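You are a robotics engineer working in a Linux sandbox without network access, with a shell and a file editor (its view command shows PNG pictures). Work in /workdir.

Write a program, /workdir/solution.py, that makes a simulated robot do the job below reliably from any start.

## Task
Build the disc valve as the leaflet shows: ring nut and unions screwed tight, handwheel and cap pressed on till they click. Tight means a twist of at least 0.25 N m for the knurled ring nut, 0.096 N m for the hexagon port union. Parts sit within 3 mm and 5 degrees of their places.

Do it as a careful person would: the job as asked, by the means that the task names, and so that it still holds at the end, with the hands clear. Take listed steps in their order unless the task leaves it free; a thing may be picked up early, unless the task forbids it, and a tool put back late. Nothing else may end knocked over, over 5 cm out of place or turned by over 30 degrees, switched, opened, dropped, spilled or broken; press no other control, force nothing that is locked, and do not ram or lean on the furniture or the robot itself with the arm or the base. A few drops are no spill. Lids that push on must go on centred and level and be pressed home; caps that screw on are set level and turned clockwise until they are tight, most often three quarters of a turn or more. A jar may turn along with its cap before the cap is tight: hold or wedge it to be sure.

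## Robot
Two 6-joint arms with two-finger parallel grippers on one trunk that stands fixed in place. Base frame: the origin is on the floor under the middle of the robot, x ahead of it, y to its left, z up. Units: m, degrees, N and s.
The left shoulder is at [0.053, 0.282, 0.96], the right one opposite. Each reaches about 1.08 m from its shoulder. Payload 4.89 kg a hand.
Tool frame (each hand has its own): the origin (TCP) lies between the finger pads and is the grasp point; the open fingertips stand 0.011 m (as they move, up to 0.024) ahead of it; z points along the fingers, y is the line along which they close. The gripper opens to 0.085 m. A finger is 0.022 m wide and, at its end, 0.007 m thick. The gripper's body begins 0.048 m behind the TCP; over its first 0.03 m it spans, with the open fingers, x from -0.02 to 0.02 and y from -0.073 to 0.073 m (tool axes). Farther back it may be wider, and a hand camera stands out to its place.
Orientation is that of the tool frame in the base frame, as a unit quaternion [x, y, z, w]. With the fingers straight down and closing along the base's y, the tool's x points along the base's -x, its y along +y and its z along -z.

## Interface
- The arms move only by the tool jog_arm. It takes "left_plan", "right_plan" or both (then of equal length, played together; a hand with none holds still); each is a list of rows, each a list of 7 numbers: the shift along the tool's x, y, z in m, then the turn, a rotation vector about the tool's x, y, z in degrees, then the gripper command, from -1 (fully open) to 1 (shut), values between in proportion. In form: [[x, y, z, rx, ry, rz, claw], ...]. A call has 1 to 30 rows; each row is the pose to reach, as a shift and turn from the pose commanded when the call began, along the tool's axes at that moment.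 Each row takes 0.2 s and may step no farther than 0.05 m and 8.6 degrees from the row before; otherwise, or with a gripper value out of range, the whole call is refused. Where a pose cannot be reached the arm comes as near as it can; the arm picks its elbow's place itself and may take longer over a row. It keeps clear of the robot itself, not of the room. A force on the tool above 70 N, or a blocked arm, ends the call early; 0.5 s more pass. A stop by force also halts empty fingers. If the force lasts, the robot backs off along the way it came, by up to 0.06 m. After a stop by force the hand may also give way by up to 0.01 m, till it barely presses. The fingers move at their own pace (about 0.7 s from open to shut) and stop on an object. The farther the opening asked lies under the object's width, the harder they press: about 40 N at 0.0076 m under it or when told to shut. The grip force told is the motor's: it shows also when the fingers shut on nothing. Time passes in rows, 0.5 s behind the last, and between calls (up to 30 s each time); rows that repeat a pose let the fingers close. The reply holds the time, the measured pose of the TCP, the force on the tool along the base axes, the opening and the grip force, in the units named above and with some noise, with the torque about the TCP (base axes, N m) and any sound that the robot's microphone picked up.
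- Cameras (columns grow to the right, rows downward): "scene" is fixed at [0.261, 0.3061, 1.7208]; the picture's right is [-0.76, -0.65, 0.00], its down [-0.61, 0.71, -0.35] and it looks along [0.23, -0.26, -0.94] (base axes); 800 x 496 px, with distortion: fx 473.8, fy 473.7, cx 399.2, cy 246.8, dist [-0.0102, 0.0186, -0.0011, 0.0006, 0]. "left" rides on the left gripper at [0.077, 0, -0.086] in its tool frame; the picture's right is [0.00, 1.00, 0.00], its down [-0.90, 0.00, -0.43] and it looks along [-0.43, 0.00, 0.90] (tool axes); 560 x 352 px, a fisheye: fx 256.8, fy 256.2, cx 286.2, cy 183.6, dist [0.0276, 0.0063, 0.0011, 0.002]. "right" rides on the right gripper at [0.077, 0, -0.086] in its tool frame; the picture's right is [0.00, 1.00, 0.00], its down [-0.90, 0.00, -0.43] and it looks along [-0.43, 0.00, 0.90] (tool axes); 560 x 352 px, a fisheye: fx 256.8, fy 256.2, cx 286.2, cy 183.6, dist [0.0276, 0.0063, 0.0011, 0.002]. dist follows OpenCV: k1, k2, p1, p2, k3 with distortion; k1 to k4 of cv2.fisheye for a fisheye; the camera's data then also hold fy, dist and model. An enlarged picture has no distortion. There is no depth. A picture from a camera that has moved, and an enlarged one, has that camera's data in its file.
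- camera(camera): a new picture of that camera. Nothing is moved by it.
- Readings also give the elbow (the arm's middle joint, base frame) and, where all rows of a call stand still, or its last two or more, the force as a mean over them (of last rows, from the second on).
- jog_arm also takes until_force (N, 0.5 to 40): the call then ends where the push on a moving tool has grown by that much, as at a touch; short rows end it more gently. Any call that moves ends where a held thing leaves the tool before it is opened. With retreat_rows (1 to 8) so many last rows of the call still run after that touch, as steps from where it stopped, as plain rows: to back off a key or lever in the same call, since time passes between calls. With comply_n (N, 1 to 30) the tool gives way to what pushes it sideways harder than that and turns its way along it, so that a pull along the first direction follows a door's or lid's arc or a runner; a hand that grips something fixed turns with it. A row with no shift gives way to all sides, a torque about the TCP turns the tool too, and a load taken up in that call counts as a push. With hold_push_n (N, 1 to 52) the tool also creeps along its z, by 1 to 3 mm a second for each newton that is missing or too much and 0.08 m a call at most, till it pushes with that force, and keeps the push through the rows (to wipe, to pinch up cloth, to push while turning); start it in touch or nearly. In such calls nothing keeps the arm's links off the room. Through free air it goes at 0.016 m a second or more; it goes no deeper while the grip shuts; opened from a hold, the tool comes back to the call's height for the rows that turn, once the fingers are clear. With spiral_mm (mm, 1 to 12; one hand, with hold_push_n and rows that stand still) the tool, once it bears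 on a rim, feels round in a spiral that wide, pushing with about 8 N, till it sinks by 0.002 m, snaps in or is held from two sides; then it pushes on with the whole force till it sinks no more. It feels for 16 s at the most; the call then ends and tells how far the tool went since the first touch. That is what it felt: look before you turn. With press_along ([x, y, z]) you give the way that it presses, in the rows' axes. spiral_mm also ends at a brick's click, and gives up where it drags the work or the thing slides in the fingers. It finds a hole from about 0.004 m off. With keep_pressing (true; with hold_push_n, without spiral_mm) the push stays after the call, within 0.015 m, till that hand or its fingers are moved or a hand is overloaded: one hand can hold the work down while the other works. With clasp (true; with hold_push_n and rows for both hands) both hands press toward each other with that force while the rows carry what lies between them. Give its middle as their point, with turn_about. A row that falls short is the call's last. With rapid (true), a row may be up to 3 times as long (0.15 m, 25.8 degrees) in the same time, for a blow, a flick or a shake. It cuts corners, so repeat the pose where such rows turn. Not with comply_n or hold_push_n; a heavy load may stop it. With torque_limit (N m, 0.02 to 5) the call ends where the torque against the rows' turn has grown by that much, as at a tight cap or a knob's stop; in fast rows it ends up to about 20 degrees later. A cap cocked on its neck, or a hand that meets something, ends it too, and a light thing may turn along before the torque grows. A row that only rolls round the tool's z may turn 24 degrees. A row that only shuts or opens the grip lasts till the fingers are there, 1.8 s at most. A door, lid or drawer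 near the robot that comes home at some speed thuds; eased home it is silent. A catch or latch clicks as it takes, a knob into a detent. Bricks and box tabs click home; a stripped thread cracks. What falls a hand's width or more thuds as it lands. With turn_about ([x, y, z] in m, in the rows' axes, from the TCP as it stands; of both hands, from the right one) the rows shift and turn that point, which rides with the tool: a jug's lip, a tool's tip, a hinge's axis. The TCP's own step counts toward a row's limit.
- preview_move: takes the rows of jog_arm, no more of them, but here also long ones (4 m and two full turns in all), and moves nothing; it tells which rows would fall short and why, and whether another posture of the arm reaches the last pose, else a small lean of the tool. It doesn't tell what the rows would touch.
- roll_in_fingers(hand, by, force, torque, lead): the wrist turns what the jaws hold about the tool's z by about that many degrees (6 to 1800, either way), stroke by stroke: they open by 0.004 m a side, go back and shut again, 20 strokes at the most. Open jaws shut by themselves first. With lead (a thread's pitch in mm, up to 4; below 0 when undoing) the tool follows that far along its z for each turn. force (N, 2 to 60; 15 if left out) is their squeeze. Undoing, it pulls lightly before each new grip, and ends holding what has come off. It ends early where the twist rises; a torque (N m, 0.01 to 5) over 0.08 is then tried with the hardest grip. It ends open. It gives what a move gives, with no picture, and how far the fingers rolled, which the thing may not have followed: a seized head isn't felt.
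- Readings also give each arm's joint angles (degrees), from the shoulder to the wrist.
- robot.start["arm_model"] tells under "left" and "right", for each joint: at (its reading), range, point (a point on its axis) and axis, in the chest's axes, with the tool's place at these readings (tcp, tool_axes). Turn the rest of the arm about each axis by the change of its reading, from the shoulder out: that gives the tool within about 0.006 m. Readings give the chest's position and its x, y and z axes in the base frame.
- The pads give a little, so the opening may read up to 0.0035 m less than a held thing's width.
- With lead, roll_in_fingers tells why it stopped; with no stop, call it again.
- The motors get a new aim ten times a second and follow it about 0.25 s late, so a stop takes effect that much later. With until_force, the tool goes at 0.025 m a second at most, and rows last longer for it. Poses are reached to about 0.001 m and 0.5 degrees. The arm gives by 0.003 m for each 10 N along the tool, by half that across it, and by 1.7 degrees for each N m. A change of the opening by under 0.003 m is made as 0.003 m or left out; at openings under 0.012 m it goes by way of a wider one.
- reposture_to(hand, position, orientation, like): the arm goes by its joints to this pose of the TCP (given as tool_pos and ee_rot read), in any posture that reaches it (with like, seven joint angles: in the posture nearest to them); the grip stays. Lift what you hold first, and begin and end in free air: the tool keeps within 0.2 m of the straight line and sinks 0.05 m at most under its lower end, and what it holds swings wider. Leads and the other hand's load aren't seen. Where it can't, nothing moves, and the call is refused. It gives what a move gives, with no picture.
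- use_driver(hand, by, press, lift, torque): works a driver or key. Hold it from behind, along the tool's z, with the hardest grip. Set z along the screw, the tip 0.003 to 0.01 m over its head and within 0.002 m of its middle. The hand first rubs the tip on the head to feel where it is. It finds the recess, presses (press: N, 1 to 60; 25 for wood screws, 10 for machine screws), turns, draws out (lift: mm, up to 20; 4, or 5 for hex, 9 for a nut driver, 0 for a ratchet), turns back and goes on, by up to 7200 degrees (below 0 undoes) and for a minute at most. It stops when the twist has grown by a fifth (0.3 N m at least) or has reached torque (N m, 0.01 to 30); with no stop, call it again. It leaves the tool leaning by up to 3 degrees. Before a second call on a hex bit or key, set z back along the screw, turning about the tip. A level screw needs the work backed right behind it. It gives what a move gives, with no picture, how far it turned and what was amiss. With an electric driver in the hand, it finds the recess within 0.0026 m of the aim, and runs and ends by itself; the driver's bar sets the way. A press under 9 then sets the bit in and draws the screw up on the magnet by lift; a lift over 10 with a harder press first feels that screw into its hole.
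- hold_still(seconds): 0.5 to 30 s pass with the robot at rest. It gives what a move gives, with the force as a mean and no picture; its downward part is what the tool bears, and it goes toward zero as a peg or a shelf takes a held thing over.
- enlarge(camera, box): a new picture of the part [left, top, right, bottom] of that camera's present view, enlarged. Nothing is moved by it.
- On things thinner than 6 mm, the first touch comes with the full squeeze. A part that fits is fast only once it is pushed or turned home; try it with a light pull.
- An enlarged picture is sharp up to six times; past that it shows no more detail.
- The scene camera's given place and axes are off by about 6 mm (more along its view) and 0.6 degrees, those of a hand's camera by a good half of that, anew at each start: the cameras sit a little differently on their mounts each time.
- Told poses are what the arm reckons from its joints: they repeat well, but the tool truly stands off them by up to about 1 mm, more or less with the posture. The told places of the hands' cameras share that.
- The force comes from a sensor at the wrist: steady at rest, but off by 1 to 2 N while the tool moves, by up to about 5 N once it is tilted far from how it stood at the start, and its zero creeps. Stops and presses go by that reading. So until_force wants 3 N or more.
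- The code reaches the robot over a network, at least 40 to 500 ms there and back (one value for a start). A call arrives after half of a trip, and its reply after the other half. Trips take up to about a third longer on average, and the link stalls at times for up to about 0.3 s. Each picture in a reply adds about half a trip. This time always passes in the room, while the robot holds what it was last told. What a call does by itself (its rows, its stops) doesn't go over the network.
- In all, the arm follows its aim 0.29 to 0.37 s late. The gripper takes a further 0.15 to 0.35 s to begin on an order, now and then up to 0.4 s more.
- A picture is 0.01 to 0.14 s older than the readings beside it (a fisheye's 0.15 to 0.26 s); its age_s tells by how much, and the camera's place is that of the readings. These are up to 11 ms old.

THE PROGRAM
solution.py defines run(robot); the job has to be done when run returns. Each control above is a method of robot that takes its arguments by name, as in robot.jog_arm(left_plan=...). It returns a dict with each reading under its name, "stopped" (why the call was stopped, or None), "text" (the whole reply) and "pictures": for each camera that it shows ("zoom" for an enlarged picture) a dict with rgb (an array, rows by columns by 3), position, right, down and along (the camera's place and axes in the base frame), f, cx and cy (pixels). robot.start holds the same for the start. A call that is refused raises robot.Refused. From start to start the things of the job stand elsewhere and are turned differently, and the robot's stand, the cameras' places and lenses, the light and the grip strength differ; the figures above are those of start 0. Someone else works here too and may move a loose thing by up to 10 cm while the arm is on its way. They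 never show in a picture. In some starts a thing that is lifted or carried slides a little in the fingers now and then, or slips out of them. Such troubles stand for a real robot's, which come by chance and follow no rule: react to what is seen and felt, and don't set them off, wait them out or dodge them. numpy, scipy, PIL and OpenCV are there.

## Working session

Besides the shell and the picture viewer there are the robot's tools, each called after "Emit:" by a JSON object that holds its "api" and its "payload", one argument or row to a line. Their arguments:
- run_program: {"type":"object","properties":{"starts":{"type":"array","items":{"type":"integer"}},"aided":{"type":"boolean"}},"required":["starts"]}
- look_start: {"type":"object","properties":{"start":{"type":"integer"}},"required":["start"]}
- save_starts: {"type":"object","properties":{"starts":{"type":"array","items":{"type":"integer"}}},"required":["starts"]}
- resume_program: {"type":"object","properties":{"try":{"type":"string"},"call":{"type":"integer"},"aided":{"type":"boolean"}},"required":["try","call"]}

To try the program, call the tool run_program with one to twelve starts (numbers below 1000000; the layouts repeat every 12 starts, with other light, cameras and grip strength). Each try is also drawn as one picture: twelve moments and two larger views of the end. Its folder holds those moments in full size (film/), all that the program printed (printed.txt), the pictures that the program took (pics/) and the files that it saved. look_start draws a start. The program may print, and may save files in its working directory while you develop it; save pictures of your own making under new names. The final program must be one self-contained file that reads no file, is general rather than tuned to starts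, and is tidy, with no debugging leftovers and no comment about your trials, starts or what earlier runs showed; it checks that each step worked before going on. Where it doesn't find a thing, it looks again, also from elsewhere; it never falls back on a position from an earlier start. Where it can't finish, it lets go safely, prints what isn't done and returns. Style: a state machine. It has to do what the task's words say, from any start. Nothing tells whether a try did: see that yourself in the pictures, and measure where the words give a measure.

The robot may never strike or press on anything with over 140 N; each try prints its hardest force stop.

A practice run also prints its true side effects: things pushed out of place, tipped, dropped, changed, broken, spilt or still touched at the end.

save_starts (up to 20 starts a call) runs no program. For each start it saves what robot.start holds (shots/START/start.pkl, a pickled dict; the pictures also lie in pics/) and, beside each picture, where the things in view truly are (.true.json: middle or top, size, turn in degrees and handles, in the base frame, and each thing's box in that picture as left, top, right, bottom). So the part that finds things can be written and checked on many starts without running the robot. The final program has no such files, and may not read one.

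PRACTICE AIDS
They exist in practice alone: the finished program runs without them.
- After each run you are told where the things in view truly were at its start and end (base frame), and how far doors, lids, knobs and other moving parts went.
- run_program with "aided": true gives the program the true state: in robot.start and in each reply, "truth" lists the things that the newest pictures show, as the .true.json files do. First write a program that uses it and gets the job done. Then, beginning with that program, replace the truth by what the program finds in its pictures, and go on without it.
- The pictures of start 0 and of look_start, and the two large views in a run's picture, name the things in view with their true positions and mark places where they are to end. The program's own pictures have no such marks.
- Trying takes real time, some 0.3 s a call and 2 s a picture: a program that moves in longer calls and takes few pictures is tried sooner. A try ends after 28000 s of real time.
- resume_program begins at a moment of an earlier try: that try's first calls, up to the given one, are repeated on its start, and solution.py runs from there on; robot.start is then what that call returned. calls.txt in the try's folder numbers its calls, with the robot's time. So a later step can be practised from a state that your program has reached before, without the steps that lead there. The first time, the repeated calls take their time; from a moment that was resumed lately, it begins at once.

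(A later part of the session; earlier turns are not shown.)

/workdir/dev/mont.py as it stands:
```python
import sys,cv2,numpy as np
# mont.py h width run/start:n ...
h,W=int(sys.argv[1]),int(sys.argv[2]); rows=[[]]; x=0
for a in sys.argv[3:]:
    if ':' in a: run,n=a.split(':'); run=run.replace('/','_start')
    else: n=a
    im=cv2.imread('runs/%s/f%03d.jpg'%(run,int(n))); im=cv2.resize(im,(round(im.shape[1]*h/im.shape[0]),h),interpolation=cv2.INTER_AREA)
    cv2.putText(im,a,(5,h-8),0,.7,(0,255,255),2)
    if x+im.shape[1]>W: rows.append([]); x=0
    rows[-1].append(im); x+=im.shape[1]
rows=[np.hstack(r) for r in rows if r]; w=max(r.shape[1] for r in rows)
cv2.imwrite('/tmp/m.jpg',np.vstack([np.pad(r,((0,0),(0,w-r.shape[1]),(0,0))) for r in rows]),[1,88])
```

```bash
cd /workdir && python3 dev/mont.py 420 1700 027/46:26 27 29 027/48:10 12 14 29 31; cat src/e_parts.py; sed -n 1,140p src/c_shapes.py
```

```text
# ---------------------------------------------------------------- the kit

@dataclasses.dataclass(frozen=True, eq=False)
class Kind:
    """A sort of thing on the bench. Lengths are in mm.

    tint tells from a pixel's lightness, warmth and greenness, each compared with the black kit
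    boards, whether it may belong to such a thing. sure is the least score that counts as seen.
    """

    name: str
    shape: object
    tint: object = None
    sure: float = 0.4
    lying: float = 90.0  # the tilt at which it lies on its side
    steady: float = 24.0  # the tilt from which it safely drops onto its foot
    hold: tuple = ()  # its width where the fingers take it from above, and their tips' height on it
    bands: tuple = ()  # (width, from height, to height) where it can be pinched from the side
    entry: float = 0.0  # its foot's height above the bench where it meets the valve,
    let_go: float = 0.0  # where the fingers have to leave it,
    home: float = 0.0  # and where it belongs
    pitch: float = 0.0  # of its thread
    wrench: tuple = ()  # like hold, for the last twist
    twist: float = 0.0  # the torque (N m) that it gets then
    press: tuple = ()  # the opening of the fingers that push it home, and their force in N


def white(light, warm, green):
    return (light > 0.5) & (warm < 0.3) & (abs(green) < 0.08)


def nickel(light, warm, green):
    return (abs(green) < 0.09) & (warm < 0.45) & ((light > 0.65) | (light + 3 * warm > 0.15))


LEAFLET = Kind("leaflet", Leaflet(), sure=0.33)
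BODY = Kind("valve body", Body())
CASE = Kind("gauge case", Case(), sure=0.45)
LARGE_BOARD = Kind("large board", Slab(200, 138, 16, holes=((68, 38.3, 5.5),), rings=(
    (-68, 38.3, 20.5), (0, 38.3, 23), (68, 38.3, 20.5), (-66, -34.7, 29.6), (3, -34.7, 15.5), (69, -34.7, 24.5))))
SMALL_BOARD = Kind("small board", Slab(164, 60, 16, holes=((-56, 0, 7), (0, 0, 7), (56, 0, 10.5)),
                                       rings=((-56, 0, 12.5), (0, 0, 12.5), (56, 0, 14.5))))
RING_GAUGE = Kind("ring gauge", Turned([(10, 0), (24, 0), (24, 21), (23, 22), (10.6, 22), (10, 21.4)]), white)
PLUG_GAUGE = Kind("plug gauge", Turned([(0, 0), (10, 0), (10, 23), (8.5, 24), (8.5, 70), (10, 70), (10, 79),
                                        (9, 80), (0, 80)]), sure=0.33)
SEAT = Kind("seat", Turned([(6, 0), (17, 0), (18, 1), (18, 9), (17, 10), (6, 10), (5.2, 9.2), (5.2, 0.8)]),
            white, hold=(36, 4.5), bands=((36, 1, 9),), entry=38, let_go=34.3, home=16, press=(0, 8))
SPINDLE = Kind("spindle", Turned([(0, 0), (4, 0), (5, 1), (5, 8), (17.4, 8), (18, 8.6), (18, 11.4), (17.4, 12),
                                  (6, 12), (6, 53.1), (5.1, 54), (4.5, 54), (4.5, 65), (3.5, 66), (0, 66)]),
               lambda light, warm, green: (light > 0.12) & (warm < 0.3) & (abs(green) < 0.08), sure=0.38,
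               lying=106, steady=-1, hold=(12, 40), bands=((12, 34, 50), (36, 8.6, 11.4)),
               entry=38, let_go=18, home=18, press=(0, 8))
BEARING = Kind("bearing", Turned([(7.2, 0), (12.6, 0), (13, 0.4), (13, 1.6), (12.6, 2), (8.5, 2), (8.5, 13.2),
                                  (7.7, 14), (6.7, 14), (6.2, 13.5), (6.2, 1)]),
               lambda light, warm, green: (warm > 0.12) & (abs(green) < 0.12), sure=0.35, lying=112,
               hold=(17, 4), bands=((17, 6, 13), (26, 0.4, 1.6)), entry=84, let_go=35, home=30)
BONNET = Kind("bonnet", Turned([(9.7, 0), (17, 0), (18, 1), (18, 5), (20.1, 5), (20.5, 5.4), (20.5, 8.6),
                                (20.1, 9), (12, 9), (12, 28.2), (11.2, 29), (6.75, 29), (6.25, 28.5), (6.25, 13),
                                (8.7, 13), (8.7, 1)]),
              lambda light, warm, green: (green > 0.07) & (warm > 0.05), lying=114,
              hold=(24, 12), bands=((24, 19, 28), (41, 5.4, 8.6)), entry=84, let_go=33, home=33, press=(15, 10))
NUT = Kind("ring nut", Turned([(23.9, 0), (26.15, 0), (26.8, 0.8), (26.8, 13.4), (26.15, 14.2), (14.15, 14.2),
                               (13.35, 13.4), (13.35, 10), (23.1, 10), (23.1, 0.8)], smooth=(2, 3)),
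           nickel, hold=(53.6, 3), bands=((53.6, 1, 13),), entry=84, let_go=37.5, home=33,
           pitch=1.5, wrench=(53.6, 3), twist=0.37)
UNION = Kind("port union", Union(), nickel, sure=0.22, steady=0, hold=(12.6, 19), bands=((19.6, 7.7, 16.3),),
             entry=24, let_go=22.4, home=17, pitch=1.337, wrench=(17, 10), twist=0.16)
HANDWHEEL = Kind("handwheel", Handwheel(), lambda light, warm, green: green < -0.17,
                 hold=(42.5, 6), bands=((43, 1, 18),), entry=84, let_go=73.2, home=72, press=(8, 33))
CAP = Kind("cap", Turned([(0, 0), (9.2, 0), (10, 0.8), (10, 5.8), (12, 5.8), (12, 13.9), (11, 15.1), (0, 15.1)]),
           white, hold=(24, 7), bands=((24, 6, 14), (20, 1, 5)), entry=91, let_go=87.5, home=86.5, press=(6, 17))

WALL = Slab(4000, 100, 3000)
BOARDS = (LARGE_BOARD, SMALL_BOARD)
SUPPORTS = (BODY, CASE, *BOARDS)
FIXTURES = (LEAFLET, *SUPPORTS)
SMALL_THINGS = (HANDWHEEL, BONNET, RING_GAUGE, NUT, SEAT, SPINDLE, BEARING, PLUG_GAUGE, CAP, UNION, UNION)
STEPS = ((SEAT, 0), (SPINDLE, 0), (BEARING, 0), (BONNET, 0), (NUT, 0),
         (UNION, -Body.PORT), (UNION, Body.PORT), (HANDWHEEL, 0), (CAP, 0))

# ---------------------------------------------------------------- shapes
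# Every shape has a middle, a size (the radius of a ball round it), a signed distance to its
# surface, and the edges that a camera sees of it. Dimensions are given in mm.

def box_depth(points, half):
    """Signed distance to a box round the origin: below 0 inside."""
    q = np.abs(points) - half
    return np.linalg.norm(np.maximum(q, 0), axis=-1) + np.minimum(q.max(-1), 0)


def polyline(corners, spacing):
    """Points and tangents spread along a polyline."""
    corners = np.asarray(corners, float)
    legs = np.diff(corners, axis=0)
    ends = np.concatenate([[0], np.cumsum(np.linalg.norm(legs, axis=1))])
    count = max(2, round(ends[-1] / spacing))
    at = (np.arange(count) + 0.5) * ends[-1] / count
    leg = np.searchsorted(ends, at) - 1
    tangents = unit(legs[leg])
    return corners[leg] + tangents * (at - ends[leg])[:, None], tangents


def circle(radius, z, spacing, x=0.0, y=0.0):
    t = np.linspace(0, 2 * np.pi, max(12, round(2 * np.pi * radius / spacing)), endpoint=False)
    return (np.stack([x + radius * np.cos(t), y + radius * np.sin(t), z + 0 * t], 1),
            np.stack([-np.sin(t), np.cos(t), 0 * t], 1))


def rectangle(x, y, z, spacing, rounded=0.0):
    """The straight sides of a level rectangle with these half sizes."""
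    sides = [([rounded - x, s * y, z], [x - rounded, s * y, z]) for s in (-1, 1)]
    sides += [([s * x, rounded - y, z], [s * x, y - rounded, z]) for s in (-1, 1)]
    return join(polyline(side, spacing) for side in sides)


def join(curves):
    return tuple(np.concatenate(column) for column in zip(*curves))


class Turned:
    """A solid of revolution about z, from the (radius, height) corners of its section."""

    CELL, MARGIN = 0.2 * MM, 40 * MM
    period = 0.0

    def __init__(self, section, spacing=1.6, smooth=()):
        self.section = np.array(section, float) * MM
        self.spacing = spacing * MM
        self.radius, self.height = self.section.max(0)
        self.middle = np.array([0, 0, self.height / 2])
        self.size = math.hypot(self.radius, self.height / 2)
        rims = [circle(r, z, self.spacing) for r, z in self.section if r > 0]
        self.creases = join(circle(r, z, self.spacing) for k, (r, z) in enumerate(self.section)
                            if r > 0 and k not in smooth)
        pairs = list(zip(self.section, np.roll(self.section, -1, 0)))
        self.walls = [(a[0], polyline([a[1] * UP, b[1] * UP], self.spacing)[0])
                      for a, b in pairs if a[0] == b[0] > 0 and b[1] - a[1] > 3 * MM]
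        self.skin = join(rims)[0][::3]
        mask = np.zeros(self.cells(self.section.max(0) + self.MARGIN).astype(int)[::-1], np.uint8)
        cv2.fillPoly(mask, [np.round(self.cells(self.section) * 16).astype(np.int32)], 1, shift=4)
        self.field = (ndimage.distance_transform_edt(1 - mask) - ndimage.distance_transform_edt(mask)
                      + 0.5 + 0.5 * mask) * self.CELL

    def cells(self, radius_height):
        return (radius_height + [0, self.MARGIN]) / self.CELL

    def distance(self, points, inset=0.0):
        """Signed distance of points in the shape's frame; far away it is a lower bound."""
        column = (np.hypot(points[..., 0], points[..., 1]) + inset) / self.CELL + 0.5
        row = (points[..., 2] + self.MARGIN) / self.CELL + 0.5
        return self.field[np.clip(row, 0, self.field.shape[0] - 1).astype(int),
                          np.minimum(column, self.field.shape[1] - 1).astype(int)]

    def edges(self, eye):
        """Points and tangents of the creases, and of the walls' outlines as seen from the eye."""
        curves = [self.creases]
        for radius, spine in self.walls:
            if radius < math.hypot(eye[0], eye[1]):
                spread = math.degrees(math.acos(radius / math.hypot(eye[0], eye[1])))
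                for sign in (-1, 1):
                    foot = radius * level(heading(eye) + sign * spread)
                    curves.append((foot + spine, np.tile(UP, (len(spine), 1))))
        return join(curves)


class Union(Turned):
    """The port union: short thread below the hexagon, long thread above it, corners on x."""

    period, yaw_step = 60.0, 30.0
    FLAT, CORNER = 8.5 * MM, 9.8 * MM

    def __init__(self):
        super().__init__([(4, 0), (5.7, 0), (6.3, 0.6), (6.3, 5.3), (5.6, 5.8), (5.6, 7), (8.5, 7),
                          (9.8, 7.7), (9.8, 16.3), (8.5, 17), (6.3, 17), (6.3, 26.5), (5.7, 27),
                          (4, 27), (3.5, 26.5), (3.5, 0.5)], 1.0, smooth=(2, 3, 4, 6, 7, 8, 9, 10))
        self.walls = [wall for wall in self.walls if wall[0] < self.FLAT]
        curves = [self.creases]
        across = np.linspace(-1, 1, 7)[:, None]
        for k in range(6):
            corner, out = self.CORNER * level(60 * k), level(60 * k + 30)
            curves.append(polyline([corner + 7.7 * MM * UP, corner + 16.3 * MM * UP], self.spacing))
            side = self.FLAT * out + across * np.cross(UP, out) * self.CORNER / 2
            curves += [polyline(side + (z + sag * across ** 2) * MM * UP, self.spacing)
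                       for z, sag in ((7, 0.7), (17, -0.7))]
        self.creases = join(curves)
        self.skin = self.skin[self.distance(self.skin) < 0.5 * MM]

    def distance(self, points):
        flats = np.abs(points @ np.array([level(30), level(90), level(150)]).T).max(-1)
        return np.maximum(super().distance(points), flats - self.FLAT)


class Handwheel(Turned):
    """A drum with twelve lobes, a recess on top and a hole through it."""

    period, yaw_step = 30.0, 10.0

    def __init__(self):
        super().__init__([(5.6, 0), (21.4, 0), (22, 0.7), (22, 18.3), (21.4, 19), (10.95, 19),
                          (10.15, 18.2), (10.15, 13), (4.6, 13), (4.6, 1)], smooth=(1, 2, 3, 4))
        t = np.linspace(0, 2 * np.pi, 289)
        rim = (self.radius - self.dent(t))[:, None] * np.stack([np.cos(t), np.sin(t), 0 * t], 1)
        self.creases = join([self.creases] + [polyline(rim + z * MM * UP, self.spacing) for z in (0.7, 18.3)])
        self.walls = []

    @staticmethod
    def dent(t):
        return 1.27 * MM * (1 - np.cos(12 * t))

    def distance(self, points):
        outer = np.hypot(points[..., 0], points[..., 1]) > 15 * MM
        return super().distance(points, outer * self.dent(np.arctan2(points[..., 1], points[..., 0])))


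class Slab:
    """A box that stands on the plane z = 0, with rings and holes (x, y, radius) on its top."""

    period, yaw_step = 360.0, 4.0
```

View /tmp/m.jpg

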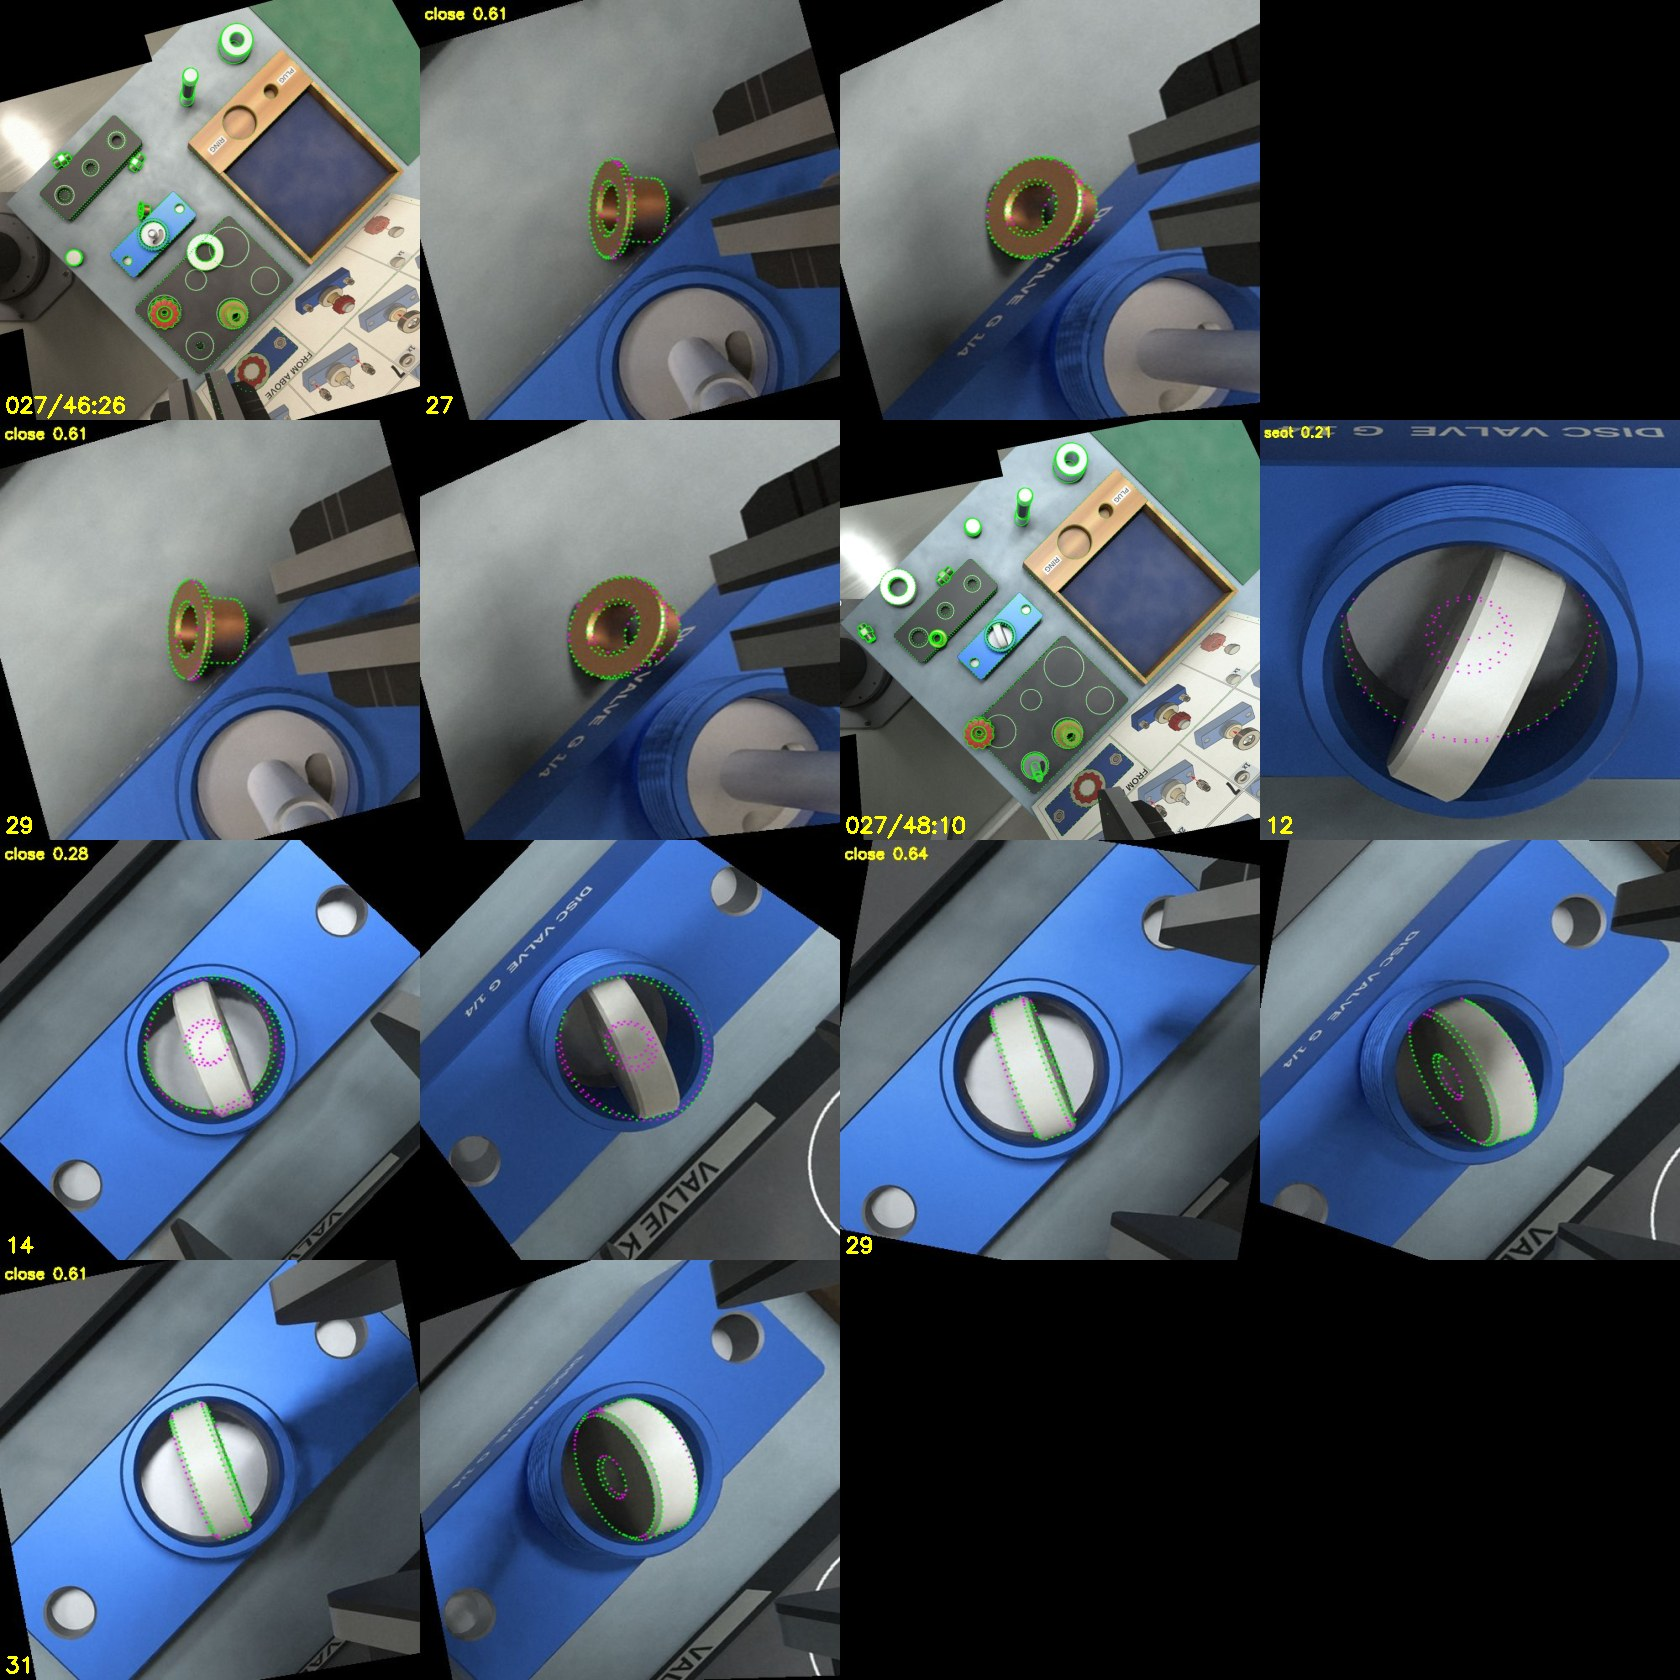

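```bash
cd /workdir && sed -n 140,300p src/c_shapes.py; cat src/d_vision.py
```

```text
    def __init__(self, length, width, height, rings=(), holes=()):
        self.half = np.array([length, width, height]) * MM / 2
        self.height, self.size = height * MM, norm(self.half)
        self.middle = self.half * UP
        self.holes = np.reshape(holes, (-1, 3)) * MM
        outline = [rectangle(*self.half[:2], z, 4 * MM, 5 * MM) for z in (0, self.height)]
        self.skin = join(outline)[0]
        self.creases = join(outline + [circle(r * MM, self.height, 4 * MM, x * MM, y * MM)
                                       for x, y, r in (*rings, *holes)])

    def distance(self, points):
        depth = box_depth(points - self.middle, self.half)
        for x, y, radius in self.holes:
            depth = np.maximum(depth, radius - np.hypot(points[..., 0] - x, points[..., 1] - y))
        return depth

    def edges(self, eye):
        return self.creases


class Case(Slab):
    """The gauge case: a block with two pockets, and an open tray behind it."""

    TRAY, TRAY_HALF = np.array([0, 30, 30]) * MM, np.array([90, 90, 24]) * MM

    def __init__(self):
        super().__init__(192, 252, 26, holes=((-41.7, -93, 11), (22, -93, 25)))
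        points, tangents = rectangle(*self.TRAY_HALF[:2], self.height, 4 * MM)
        self.creases = join([self.creases, (points + self.TRAY * [1, 1, 0], tangents)])

    def distance(self, points):
        return np.maximum(super().distance(points), -box_depth(points - self.TRAY, self.TRAY_HALF))


class Body(Slab):
    """The valve body: a block with a threaded collar round its bore and a port at each end."""

    period, PORT = 180.0, 54 * MM

    def __init__(self):
        super().__init__(132, 50, 24)
        self.collar = Turned([(0, 0), (22.9, 0), (22.9, 24), (22.9, 37.3), (22.1, 38), (19.45, 38),
                              (18.25, 36.8), (18.25, 23.4), (18.25, 16), (0, 16)], 2.0, smooth=(1, 2))
        self.collar.walls = self.collar.walls[1:]
        sides = [(65.4, 24.4, 24), (66, 25, 23.4), (66, 25, 0.6)]
        curves = [rectangle(*np.array(side) * MM, 2.5 * MM, 5 * MM) for side in sides]
        curves += [circle(r * MM, z * MM, 1.6 * MM, x) for r, z in ((7.4, 24), (6.63, 23.2))
                   for x in (-self.PORT, self.PORT)]
        self.creases = join(curves)

    def distance(self, points):
        x, y, z = np.moveaxis(points, -1, 0)
        holes = np.minimum(np.hypot(x, y) - 20 * MM,
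                           np.maximum(np.hypot(np.abs(x) - self.PORT, y) - 6.63 * MM, 14 * MM - z))
        block = np.maximum(super().distance(points) + 0.3 * MM, -holes)
        return np.minimum(block, self.collar.distance(points))

    def edges(self, eye):
        return join([self.creases, self.collar.edges(eye)])


class Leaflet:
    """The card that leans back from its foot on the x axis, and the room behind it."""

    period, yaw_step, middle, size, height = 360.0, 2.0, np.array([0.1, 0.0, 0.0]), 0.5, 0.265
    CARD = Pose(turn([1, 0, 0], 60))

    def __init__(self):
        spacing = 8 * MM
        outline = polyline(np.array([[-210, 90, 0], [-210, 0, 0], [210, 0, 0], [210, 90, 0]]) * MM, 2 * spacing)
        panels = [polyline(np.array(line) * MM, 2 * spacing)
                  for line in ([[-200, 94.5, 0], [200, 94.5, 0]], [[51, 7, 0], [51, 94, 0]])]
        plan, tangents = join([rectangle(68.7 * MM, 25.8 * MM, 0, spacing), circle(27.5 * MM, 0, spacing),
                               circle(12.2 * MM, 0, spacing)])
        points, tangents = join([outline, *panels, (plan + [126.7 * MM, 45.3 * MM, 0], tangents)])
        self.creases = self.CARD @ points, self.CARD @ tangents
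        self.skin = self.CARD @ (np.array([[x, y, 0] for x in (-210, 210) for y in (0, 306)]) * MM)

    def distance(self, points):
        x, y, z = np.moveaxis(points, -1, 0)
        return np.maximum.reduce([points @ self.CARD.z, np.abs(x) - 0.21, z - 0.265, y - 0.2])

    def edges(self, eye):
        return self.creases if angle(eye, self.CARD.z) < 75 else [column[:0] for column in self.creases]


class Balls:
    """The links of an arm that stands still."""

    def __init__(self, centres, radii):
        self.centres, self.radii = centres, radii
        self.middle = centres.mean(0)
        self.size = (np.linalg.norm(centres - self.middle, axis=1) + radii).max()

    def distance(self, points):
        return (np.linalg.norm(points[..., None, :] - self.centres, axis=-1) - self.radii).min(-1)


def tip_reach(opening):
    """How far the fingertips stand ahead of the TCP at this opening."""
    return math.sqrt(0.0575 ** 2 - (opening / 2 - 0.0055) ** 2) - 0.033


class Gripper:
    """The hand at one opening, as boxes in the tool frame.

    skin holds points on their faces, and margins how much room each of these points wants.
    """

    middle, size = np.array([0.02, 0, -0.07]), 0.12

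    def __init__(self, opening):
        g, t = opening / 2 / MM, tip_reach(opening) / MM
        swing = math.atan2(t + 33, g - 5.5) - math.atan2(44, 37) - 0.13
        crank = (30.6 + 32 * math.cos(swing), -83.5 + 32 * math.sin(swing))
        finger = [((g + 3.75, t), (g + 3.75, t - 40), 22, 7.5, 4, 0),
                  ((g + 11, t - 6.5), (g + 11, t - 45), 22, 7, 6, 0),
                  ((g + 1, t - 47), (g + 32, t - 51), 30, 14, 8, 1),
                  ((g + 7.5, t - 44.5), (13, -82), 40, 14, 10, 2),
                  ((g + 25.5, t - 47), (crank[0] + 2, crank[1] - 7), 27, 15, 9, 2),
                  ((30.6, -83.5), crank, 27, 18, 12, 3)]
        self.boxes, self.skin, self.margins = [], np.zeros((0, 3)), np.zeros(0)
        for start, end, width, thickness, spacing, margin in finger:
            for mirror in (-1, 1):
                a, b = (np.array([0, mirror * y, z]) for y, z in (start, end))
                self.add(turn_onto(UP, a - b), (a + b) / 2, [width, thickness, norm(a - b)], spacing, margin)
        for centre, sizes, tilt in (((0, 0, -70), (34, 50, 44), 0), ((0, 0, -128), (76, 80, 80), 0),
                                    ((-45, 0, -102), (22, 34, 46), 0), ((81, 0, -99), (26, 30, 30), -25.5),
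                                    ((54, 0, -114), (40, 20, 10), -25.5)):
            self.add(turn([0, 1, 0], tilt), np.array(centre), sizes, 12, 5)

    def add(self, R, centre, sizes, spacing, margin):
        frame, half = Pose(R, centre * MM), np.array(sizes) * MM / 2
        lines = [np.linspace(-1, 1, math.ceil(size / spacing) + 1) for size in sizes]
        grid = np.stack(np.meshgrid(*lines), -1).reshape(-1, 3)
        points = frame @ (grid[np.abs(grid).max(1) == 1] * half)
        self.boxes.append((frame.inv, half))
        self.skin = np.vstack([self.skin, points])
        self.margins = np.append(self.margins, np.full(len(points), margin * MM))

    def distance(self, points):
        return np.min([box_depth(inverse @ points, half) for inverse, half in self.boxes], axis=0)


@functools.lru_cache(maxsize=None)
def gripper_of(half_millimetres):
    return Gripper(half_millimetres * MM / 2)


def gripper(opening):
    return gripper_of(round(2 * opening / MM))


# ---------------------------------------------------------------- pictures and edge fitting

FINE = [1.2, 0.7, 0.4, 0.25]  # how far (mm) edges are sought in the rounds of a close fit


def in_sight(points, eye, solids):
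    """Which points have none of the solids between them and the eye."""
    free = np.ones(len(points), bool)
    if not len(points):
        return free
    middle = points.mean(0)
    spread = np.linalg.norm(points - middle, axis=1).max()
    steps = np.geomspace(1.5 * MM, max(norm(eye - middle) - 0.04, 0.02), 28)
    sight = points[:, None] + unit(eye - points)[:, None] * steps[:, None]
    for shape, pose in solids:
        near = np.linalg.norm(sight.mean(0) - pose @ shape.middle, axis=1) < shape.size + spread
        if near.any():
            free[free] = shape.distance(pose.inv @ sight[free][:, near]).min(1) > -0.3 * MM
    return free


class View:
    """An undistorted picture with its camera's pose, and the things known to stand in it."""

    DIRECTIONS = 12

    def __init__(self, rgb, f, centre, camera, blockers=()):
        self.rgb = np.asarray(rgb, np.float32)
        self.f, self.centre = f, np.asarray(centre, float)
        self.camera, self.blockers = camera, list(blockers)
        tone, light = cv2.GaussianBlur(self.rgb, (0, 0), 0.9), cv2.GaussianBlur(self.rgb, (0, 0), 6) + 24
        self.slopes = [cv2.Sobel(tone, cv2.CV_32F, *d, ksize=3, scale=1 / 8) / light for d in ((1, 0), (0, 1))]
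        self.grain = float(np.median(np.linalg.norm(self.slopes[0][::3, ::3], axis=2)))
        self.shown = cv2.erode(np.uint8(self.rgb.max(2) > 0), np.ones((5, 5)), borderValue=0) > 0
        self.smaller = None
        self.black, self.masks = None, {}  # the tints of the kit boards here, and which pixels pass which test

    def coarse(self, point, pixel_size):
        """This view, halved as often as keeps its pixels at that point under the given size."""
        if 2 * self.pixel_size(point) > pixel_size or min(self.rgb.shape[:2]) < 60:
            return self
        if self.smaller is None:
            rows, columns = (n // 2 for n in self.rgb.shape[:2])
            rgb = self.rgb[:2 * rows, :2 * columns].reshape(rows, 2, columns, 2, 3).mean((1, 3))
            self.smaller = View(rgb, self.f / 2, (self.centre - 0.5) / 2, self.camera)
        self.smaller.camera, self.smaller.blockers = self.camera, self.blockers
        return self.smaller.coarse(point, pixel_size)

    def project(self, points):
        local = self.camera.inv @ points
        return self.f * local[..., :2] / np.maximum(local[..., 2:], 1e-3) + self.centre

    def cells(self, pixels):
        """The rows and columns of these pixels, kept within the picture."""
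        return tuple(np.clip(np.round(pixels[..., 1 - k]), 0, self.shown.shape[k] - 1).astype(np.int32)
                     for k in (0, 1))

    def shows(self, point):
        return self.shown[self.cells(self.project(point))] and in_sight(point[None], self.camera.p, self.blockers)[0]

    def pixel_size(self, point):
        return max((self.camera.inv @ point)[2], 0.03) / self.f

    def visible_edges(self, shape, pose, others, most=400):
        """The shape's edge points that this view shows, and their normals in the picture.

        Of points that fall together in the picture, only the nearest counts.
        """
        eye, size = pose.inv @ self.camera.p, self.pixel_size(pose.p)
        local, tangents = shape.edges(eye)
        pixels = self.project(pose @ local)
        along = self.project(pose @ (local + 1e-4 * tangents)) - pixels
        order = np.argsort(np.linalg.norm(local - eye, axis=1))
        order = order[np.linalg.norm(along[order], axis=1) > 0.3e-4 / size]
        tiles = np.round(pixels[order] / max(1.5, 0.7 * MM / size)) @ [1, 1e4]
        kept = np.sort(order[np.unique(tiles, return_index=True)[1]])
        kept = kept[np.linspace(0, len(kept) - 1, min(most, len(kept))).astype(int)]
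        steps = np.geomspace(0.5 * MM, 2 * shape.size, 26)
        sight = local[kept, None] + unit(eye - local[kept])[:, None] * steps[:, None]
        kept = kept[shape.distance(sight).min(1) > -0.1 * MM]
        if others is not None:
            kept = kept[self.shown[self.cells(pixels[kept])]]
            kept = kept[in_sight(pose @ local[kept], self.camera.p, [*self.blockers, *others])]
        return pose @ local[kept], unit(along[kept, ::-1] * [1, -1])

    def strength(self, slope):
        return slope ** 2 / (slope ** 2 + (5 * self.grain + 0.006) ** 2)

    def edge_maps(self):
        """For each direction of the normal, how much more an edge shows than round about."""
        gx, gy = self.slopes
        xx, xy, yy = (gx * gx).sum(2), (gx * gy).sum(2), (gy * gy).sum(2)
        maps = []
        for k in range(self.DIRECTIONS):
            nx, ny, _ = level(180 * k / self.DIRECTIONS).tolist()
            across = np.maximum(xx * nx * nx + 2 * xy * nx * ny + yy * ny * ny, 0)
            aside, across = xx + yy - across, np.sqrt(across)
            weight = self.strength(across) * np.exp(-aside / (0.35 * across + self.grain) ** 2)
            maps.append((weight - 0.6 * cv2.GaussianBlur(weight, (0, 0), 4)) * self.shown)
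        return np.float32(maps)

    def votes(self, maps, shape, pose, shifts):
        """How well the shape's edges lie on the maps when it is shifted in y (rows) and x (columns).

        The view has to look straight down.
        """
        points, normals = self.visible_edges(shape, pose, None, 140)
        moves = (self.f / (self.camera.p[2] - points[:, 2]))[:, None, None] * shifts[:, None] * [1, -1]
        rows, columns = self.cells(self.project(points)[:, None] + moves)
        layers = np.round(np.arctan2(*normals.T[::-1]) / np.pi * self.DIRECTIONS).astype(np.int32) % self.DIRECTIONS
        rows = (layers[:, None] * maps.shape[1] + rows) * maps.shape[2]
        return sum(maps.take(rows[k:k + 20, :, None] + columns[k:k + 20, None, :]).sum(0)
                   for k in range(0, len(points) + 1, 20)) / (len(points) + 3)

    def outline(self, shape, pose):
        return cv2.convexHull(np.round(self.project(pose @ shape.skin)).astype(np.int32))

    def cover(self, shape, pose):
        """The mask of the pixels within the shape's outline."""
        return cv2.fillConvexPoly(np.zeros(self.shown.shape, np.uint8), self.outline(shape, pose), 1) > 0

    def tints(self):
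        """Lightness, warmth and greenness of each pixel."""
        tones = np.log(cv2.medianBlur(np.uint8(np.minimum(self.rgb / 2, 255)), 7) + np.float32(2))
        red, green, blue = np.moveaxis(tones, 2, 0)
        return np.dstack([(red + green + blue) / 3, red - blue, green - (red + blue) / 2])

    def tinted(self, test):
        """The mask of the pixels whose tints, compared with the kit boards', pass the test."""
        if test and self.black is not None and test not in self.masks:
            self.masks[test] = test(*np.moveaxis(self.tints - self.black, 2, 0)) & self.shown
        return self.masks.get(test, self.shown)

    def tracing(self, shape, pose):
        """The mask of the pixels near the shape's edges."""
        marks = np.ones(self.shown.shape, np.uint8)
        marks[self.cells(self.project(self.visible_edges(shape, pose, None, 2000)[0]))] = 0
        return cv2.distanceTransform(marks, cv2.DIST_L2, 3) * self.pixel_size(pose.p) < 2.8 * MM

    def match(self, points, normals, blur):
        """How far (pixels) each edge point should move along its normal, and how sure that is."""
        reach = math.ceil(2.5 * blur) + 1
        offsets = np.arange(-reach, reach + 1, dtype=np.float32)
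        grid = (self.project(points)[:, None] + normals[:, None] * offsets[:, None]).astype(np.float32)
        gx, gy = (cv2.remap(s, grid, None, cv2.INTER_LINEAR) for s in self.slopes)
        nx, ny = normals.T[:, :, None, None]
        across = np.linalg.norm(gx * nx + gy * ny, axis=2)
        aside = np.linalg.norm(gy * nx - gx * ny, axis=2)[:, 1:-1]
        before, here, after = across[:, :-2], across[:, 1:-1], across[:, 2:]
        peak = (here > before) & (here >= after)
        offsets = offsets[1:-1] + peak * 0.5 * (before - after) / np.minimum(before - 2 * here + after, -1e-9)
        weight = peak * self.strength(here) * np.exp(-(aside / (0.35 * here + self.grain)) ** 2
                                                     - 0.5 * (offsets / blur) ** 2)
        return (weight ** 2 * offsets).sum(1) / ((weight ** 2).sum(1) + 1e-12), weight.max(1)


def to_pixels(picture, rays):
    """Where a picture shows these directions of its camera's frame."""
    if picture.get("model") == "fisheye":
        off = np.arctan2(np.hypot(rays[..., 0], rays[..., 1]), rays[..., 2])
        bent = off * (1 + sum(k * off ** (2 * n + 2) for n, k in enumerate(picture["dist"])))
        flat = bent[..., None] * unit(rays[..., :2])
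    else:
        flat = rays[..., :2] / np.maximum(rays[..., 2:], 1e-3)
    focal_lengths = np.float32([picture["f"], picture.get("fy", picture["f"])])
    return flat * focal_lengths + np.float32([picture["cx"], picture["cy"]])


def overhead(pictures, camera, target, reach, pixel_size):
    """Joins pictures from one camera pose into a view straight down on the square round the target."""
    down, count = Pose(np.diag([1.0, -1.0, -1.0]), camera.p), round(2 * reach / pixel_size)
    offset = down.inv @ target
    f, centre = offset[2] / pixel_size, count / 2 - offset[:2] / pixel_size
    grid = np.stack(np.meshgrid(np.arange(count), np.arange(count)), -1) - centre
    rays = np.dstack([grid, np.full((count, count), f)]).astype(np.float32) @ np.float32(down.R.T @ camera.R)
    rgb = np.zeros((count, count, 3), np.float32)
    for picture in pictures:
        pixels = to_pixels(picture, rays).astype(np.float32)
        tile = cv2.remap(np.float32(picture["rgb"]) + 1, pixels, None, cv2.INTER_LINEAR)
        inset = np.minimum(pixels, np.float32(picture["rgb"].shape[1::-1]) - 1 - pixels).min(2)
        both = (inset > 0) & (rgb[..., 1] > 0)
        if both.sum() > 1000:
            tile *= np.median(rgb[both][::7] / tile[both][::7], axis=0)
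        share = np.where(both, np.minimum(inset / 25, 1), inset > 0)[..., None]
        rgb += share * (tile - rgb)
    return View(rgb, f, centre, down)


def stances(shape, tilts, heights):
    """Poses of the shape with its middle over the origin and its lowest point at one of the heights."""
    step = min(15.0, math.degrees(5 * MM / shape.size))
    poses = []
    for tilt in tilts:
        sine = math.sin(math.radians(tilt))
        yaws = np.linspace(0, 360, max(1, math.ceil(360 * sine / step - 0.01)), endpoint=False)
        spins = np.arange(0, shape.period, shape.yaw_step) if shape.period else [0]
        for yaw, spin in itertools.product(yaws, spins):
            R = turn(UP, yaw) @ turn([0, 1, 0], tilt) @ turn(UP, spin)
            x, y, _ = R @ shape.middle
            poses += [Pose(R, [-x, -y, height - (shape.skin @ R[2]).min()]) for height in heights]
    return poses


def busy_spots(views, maps, size, ground, reach, count):
    """The places at which the views' maps hold edges of many directions within a ball of this size."""
    step = 2 * MM
    line = np.arange(-reach, reach, step)
    places = ground + np.stack(np.meshgrid(line, line, [14 * MM]), -1)[:, :, 0]
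    total, witnesses = np.zeros(places.shape[:2]), np.zeros(places.shape[:2])
    for view, layers in zip(views, maps):
        layers = np.array([cv2.GaussianBlur(np.maximum(layer, 0), (0, 0), 0.5 * size / view.pixel_size(ground))
                           for layer in layers])
        cells = view.cells(view.project(places))
        layers = layers[:, cells[0], cells[1]]
        aligned = sum(np.exp(2j * np.pi * k / len(layers)) * layer for k, layer in enumerate(layers))
        total += (layers.sum(0) - np.abs(aligned)) * view.shown[cells]
        witnesses += view.shown[cells]
    total /= np.maximum(witnesses, 1)
    peaks = (total == ndimage.maximum_filter(total, round(2 * size / step))) & (total > 0.1 * total.max())
    return places[peaks][np.argsort(-total[peaks])[:count]] - 14 * MM * UP


def scan(shape, poses, views, maps, spot, reach, step):
    """Each pose's best placing within reach of the spot, with its votes: the best first."""
    shifts = np.arange(-reach, reach + step / 2, step)
    found = []
    for pose in poses:
        votes = sum(view.votes(layers, shape, pose.shifted(spot), shifts) for view, layers in zip(views, maps))
        row, column = np.unravel_index(votes.argmax(), votes.shape)
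        found.append((votes[row, column], pose.shifted(spot + [shifts[column], shifts[row], 0])))
    return sorted(found, key=lambda pair: -pair[0])


def distinct(found, count):
    """The first few poses of a scan that differ in their axes."""
    best = []
    for _, pose in found:
        if len(best) < count and all(angle(other.z, pose.z) > 25 for other in best):
            best.append(pose)
    return best


def refine(shape, pose, views, blurs, slack, others=()):
    """Fits the shape's edges to the views, from coarse to fine; gives the pose and a score (0 to 1).

    blurs (mm) tell how far edges are sought in each round. slack holds the spread that is expected
    round the prior pose: in mm along the three axes, then in degrees about them.
    """
    prior = pose
    stiffness = np.diag(1 / (np.array(slack) * ([MM] * 3 + [math.radians(1)] * 3)) ** 2)
    for blur in blurs:
        sights = [view.coarse(pose @ shape.middle, blur * MM / 1.2) for view in views]
        sights = [(view, *view.visible_edges(shape, pose, others)) for view in sights]
        sights = [(view, pose.inv @ points, normals) for view, points, normals in sights if len(points) > 10]
        if not sights:
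            return pose, 0.0
        for _ in range(3):
            middle = pose @ shape.middle
            drift = np.concatenate([middle - prior @ shape.middle,
                                    Rotation.from_matrix(pose.R @ prior.R.T).as_rotvec()])
            matrix, vector, weights = stiffness.copy(), -stiffness @ drift, []
            for view, local, normals in sights:
                points, size = pose @ local, view.pixel_size(middle)
                width = max(1.2, blur * MM / size)
                pull, weight = view.match(points, normals, width)
                seen = view.camera.inv @ points
                slope = np.column_stack([normals, -np.sum(normals * seen[:, :2], 1) / seen[:, 2]])
                slope = (view.f * slope / seen[:, 2:]) @ view.camera.R.T
                rows = np.hstack([slope, np.cross(points - middle, slope)])
                trust = weight * 40 / len(points) / max(0.5 * width, 0.1 * MM / size) ** 2
                matrix += rows.T @ (rows * trust[:, None])
                vector += rows.T @ (pull * trust)
                weights.append(weight)
            step = np.linalg.solve(matrix, vector)
            pose = pose.turned(Rotation.from_rotvec(step[3:]).as_matrix(), middle).shifted(step[:3])
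    weights = np.concatenate(weights)
    thirds = np.clip(np.concatenate([local[:, 2] for _, local, _ in sights]) * 3 // shape.height, 0, 2)
    means = [(weights[thirds == k].sum() + 8 * weights.mean()) / ((thirds == k).sum() + 8) for k in range(3)]
    return pose, float(0.7 * weights.mean() + 0.3 * min(means))


def best_fit(shape, guesses, views, blurs, slack, others=()):
    """The best that comes of refining each of the guesses."""
    return max((refine(shape, guess, views, blurs, slack, others) for guess in guesses), key=lambda fit: fit[1])


def blue_spots(view, height):
    """Where a view straight down shows blue patches at that height, those of the valve body's size first."""
    tones = np.log(cv2.GaussianBlur(view.rgb, (0, 0), 1) + 8)
    red, green, blue = np.moveaxis(tones - np.median(tones[view.shown], axis=0), 2, 0)
    scale, rated = (view.camera.p[2] - height) / view.f, []
    for least in (0.5, 0.8, 1.1):
        mask = np.uint8((blue - red > least) & (blue - green > 0.4 * least))
        for outline in cv2.findContours(mask, cv2.RETR_EXTERNAL, cv2.CHAIN_APPROX_SIMPLE)[0]:
            middle, sides, _ = cv2.minAreaRect(outline)
            misfit = np.abs(np.log((np.sort(sides) + 1) * scale / [0.055, 0.135])).sum()
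            rated.append((misfit, view.camera @ (scale * np.array([*(middle - view.centre), view.f]))))
    spots = []
    for misfit, spot in sorted(rated, key=lambda pair: pair[0]):
        if misfit < 1.2 and all(norm(spot - other) > 40 * MM for other in spots):
            spots.append(spot)
    return spots[:4]


def solve_mount(mount, sightings, marks):
    """The camera's pose on the hand, from (tool pose, pose in the camera) pairs of one thing."""
    thing = sightings[0][0] @ mount @ sightings[0][1]

    def misses(x):
        there = thing.nudged(x[6:]) @ marks
        gaps = [((tool @ mount.nudged(x[:6]) @ seen) @ marks - there).ravel() for tool, seen in sightings]
        return np.concatenate(gaps + [0.05 * x[:3], 0.03 * x[3:6]]) / MM

    answer = optimize.least_squares(misses, np.zeros(12), loss="soft_l1", f_scale=0.3, x_scale=MM)
    return mount.nudged(answer.x[:6]), thing.nudged(answer.x[6:]), float(np.sqrt(np.mean(answer.fun ** 2)))


def solve_camera(camera, points, rays):
    """The camera's pose, near the given one, from which the points lie on these rays of its frame."""
    def misses(x):
        local = camera.nudged(x).inv @ points
        return np.concatenate([np.cross(local, rays).ravel(), 0.4 * x[:3], 0.06 * x[3:]]) / MM

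    return camera.nudged(optimize.least_squares(misses, np.zeros(6), loss="soft_l1", f_scale=0.5, x_scale=MM).x)
```

```bash
cd /workdir && cat dev/rp.py dev/a4.py dev/ed.py dev/two.sh; ls dev
```

```text
exec(open('/workdir/dev/data.py').read())
def replay(run,call):
    """job at that state, with snap/go replaced by the saved pictures"""
    C=[l.split() for l in open(f'/workdir/runs/{run}/calls.txt')]; enl=[int(c[0]) for c in C if c[-1]=='enlarge']; P=pics(run); assert len(P)==len(enl)
    queue=[p for e,p in zip(enl,P) if e>call]; job=state(run,call); h=job.hand
    def sync():
        h.pose=camera_of(queue[0])@h.told_mount.inv
    def snap(point,radius): sync(); return getpic(queue.pop(0))
    h.snap=snap; job.go=lambda goal: sync(); h.grip=lambda o: setattr(h,'opening',o)
    return job
def stock(b): return ', '.join('%s %s'%(KN[t.kind],'%.0f'%(t.score*100) if t.pose else 'LOST') for t in b.loose)
def calls_of(run,name): return [int(c) for c in re.findall(r'== %s .*?call (\d+)'%name,open(f'/workdir/runs/{run}/log.txt').read())]
Thing.seen_at=None; Bench.black=None
Planner.caution=0.; Bench.walls=[]
# planner success for dropped parts at random places and stances
exec(open('/workdir/dev/rp.py').read())
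rng=np.random.default_rng(int(sys.argv[2]) if len(sys.argv)>2 else 0); T0=time.time()
for a in sys.argv[1].split(','):
    run='026_start'+a; L=open(f'/workdir/runs/{run}/log.txt').read()
    for kind in (SEAT,SPINDLE,BEARING,BONNET,NUT,UNION,HANDWHEEL,CAP):
        c=int(re.search(r'== pick %s call (\d+)'%kind.name,L).group(1)); out=[]
        for tilt in (kind.lying,180,0):
            if kind is SPINDLE and tilt!=kind.lying or kind is SEAT and tilt==180: continue
            job=replay(run,c); b=job.bench; t=job.part; P=job.planner
            for _ in range(500):
                R=turn(UP,rng.uniform(0,360))@turn([0,1,0],tilt); p=b.body.pose.p+[*rng.normal(0,.07,2),0]
                pose=Pose(R,p-[0,0,(t.shape.skin@R[2]).min()]); m=pose@t.shape.middle
                if cv2.pointPolygonTest(cv2.convexHull(np.float32(b.footholds)),m[:2].tolist(),True)<0: continue
                if all(bd.shape.distance(bd.pose.inv@np.array([m[0],m[1],b.top+.008]))>-.006 for bd in b.loose if bd.kind in BOARDS): pass
                else: pose=pose.shifted(.016*UP)
                if b.room(pose@t.shape.skin,b.solids(t),floor=False).min()>-.0004: break
            t.pose=pose; t0=time.time(); steps=[]
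            for k in range(5):
                job.hand.pose=job.hand.viewpoint(t.middle,job.hand.yaw,8,.19)
                try: g,rest=P.plan(t,job.site())
                except Trouble: steps.append('FAIL(gap %.0f)'%(1000*b.room(t.pose@t.shape.skin+.003*UP,b.solids(t),floor=False).min())); break
                if rest is None: steps.append('fit'); break
                steps.append('%.0f'%angle(rest.z,UP))
                if angle(rest.z,UP)<30: rest=Pose(None,[*rest.p[:2],(rest@t.shape.skin)[:,2].min()])
                t.pose=rest
            out.append('%d:%s %.0fs'%(tilt,'>'.join(steps),time.time()-t0))
        print(a,KN[kind],' | '.join(out),flush=True)
def sub(p,*pairs):
    s=open('/workdir/'+p).read()
    for a,b in pairs:
        assert s.count(a)==1,(p,a,s.count(a)); s=s.replace(a,b)
    open('/workdir/'+p,'w').write(s)
#!/bin/bash
export OMP_NUM_THREADS=1 OPENBLAS_NUM_THREADS=1
timeout 570 python3 $1 ${2:-0,1,2,3,4,5} ${@:4} > /tmp/a.txt 2>&1 &
timeout 570 python3 $1 ${3:-6,7,8,9,10,11} ${@:4} > /tmp/b.txt 2>&1; wait; cat /tmp/a.txt /tmp/b.txt
a.png
a1.py
a2.py
a3.py
a4.py
b.png
c.png
c1.py
c2.py
c3.py
data.py
dims1.pkl
e1.py
e2.py
e3.py
ed.py
g1.py
g2.py
g3.py
g4.py
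g5.py
g6.py
g7.py
g8.py
geo.py
h0.py
hook.py
ld.py
lib.py
lib0.py
m0.png
m1.png
m2.png
mk.sh
mon.sh
mont.py
mount0.pkl
mount1.pkl
old_vision.py
p1.py
p2.py
rp.py
s1.py
s10.py
s11.py
s12.py
s13.py
s2.py
s3.py
s4.py
s5.py
s6.py
s7.py
s8.py
s9.py
stats.py
summ.py
t1.py
t2.py
t3.py
t4.py
t5.py
true021.pkl
tw.py
two.sh
union0.pkl
union1.pkl
v1.py
v2.py
v3.py
x0.py
x1.py
x2.py
x3.py
xstate.pkl
```

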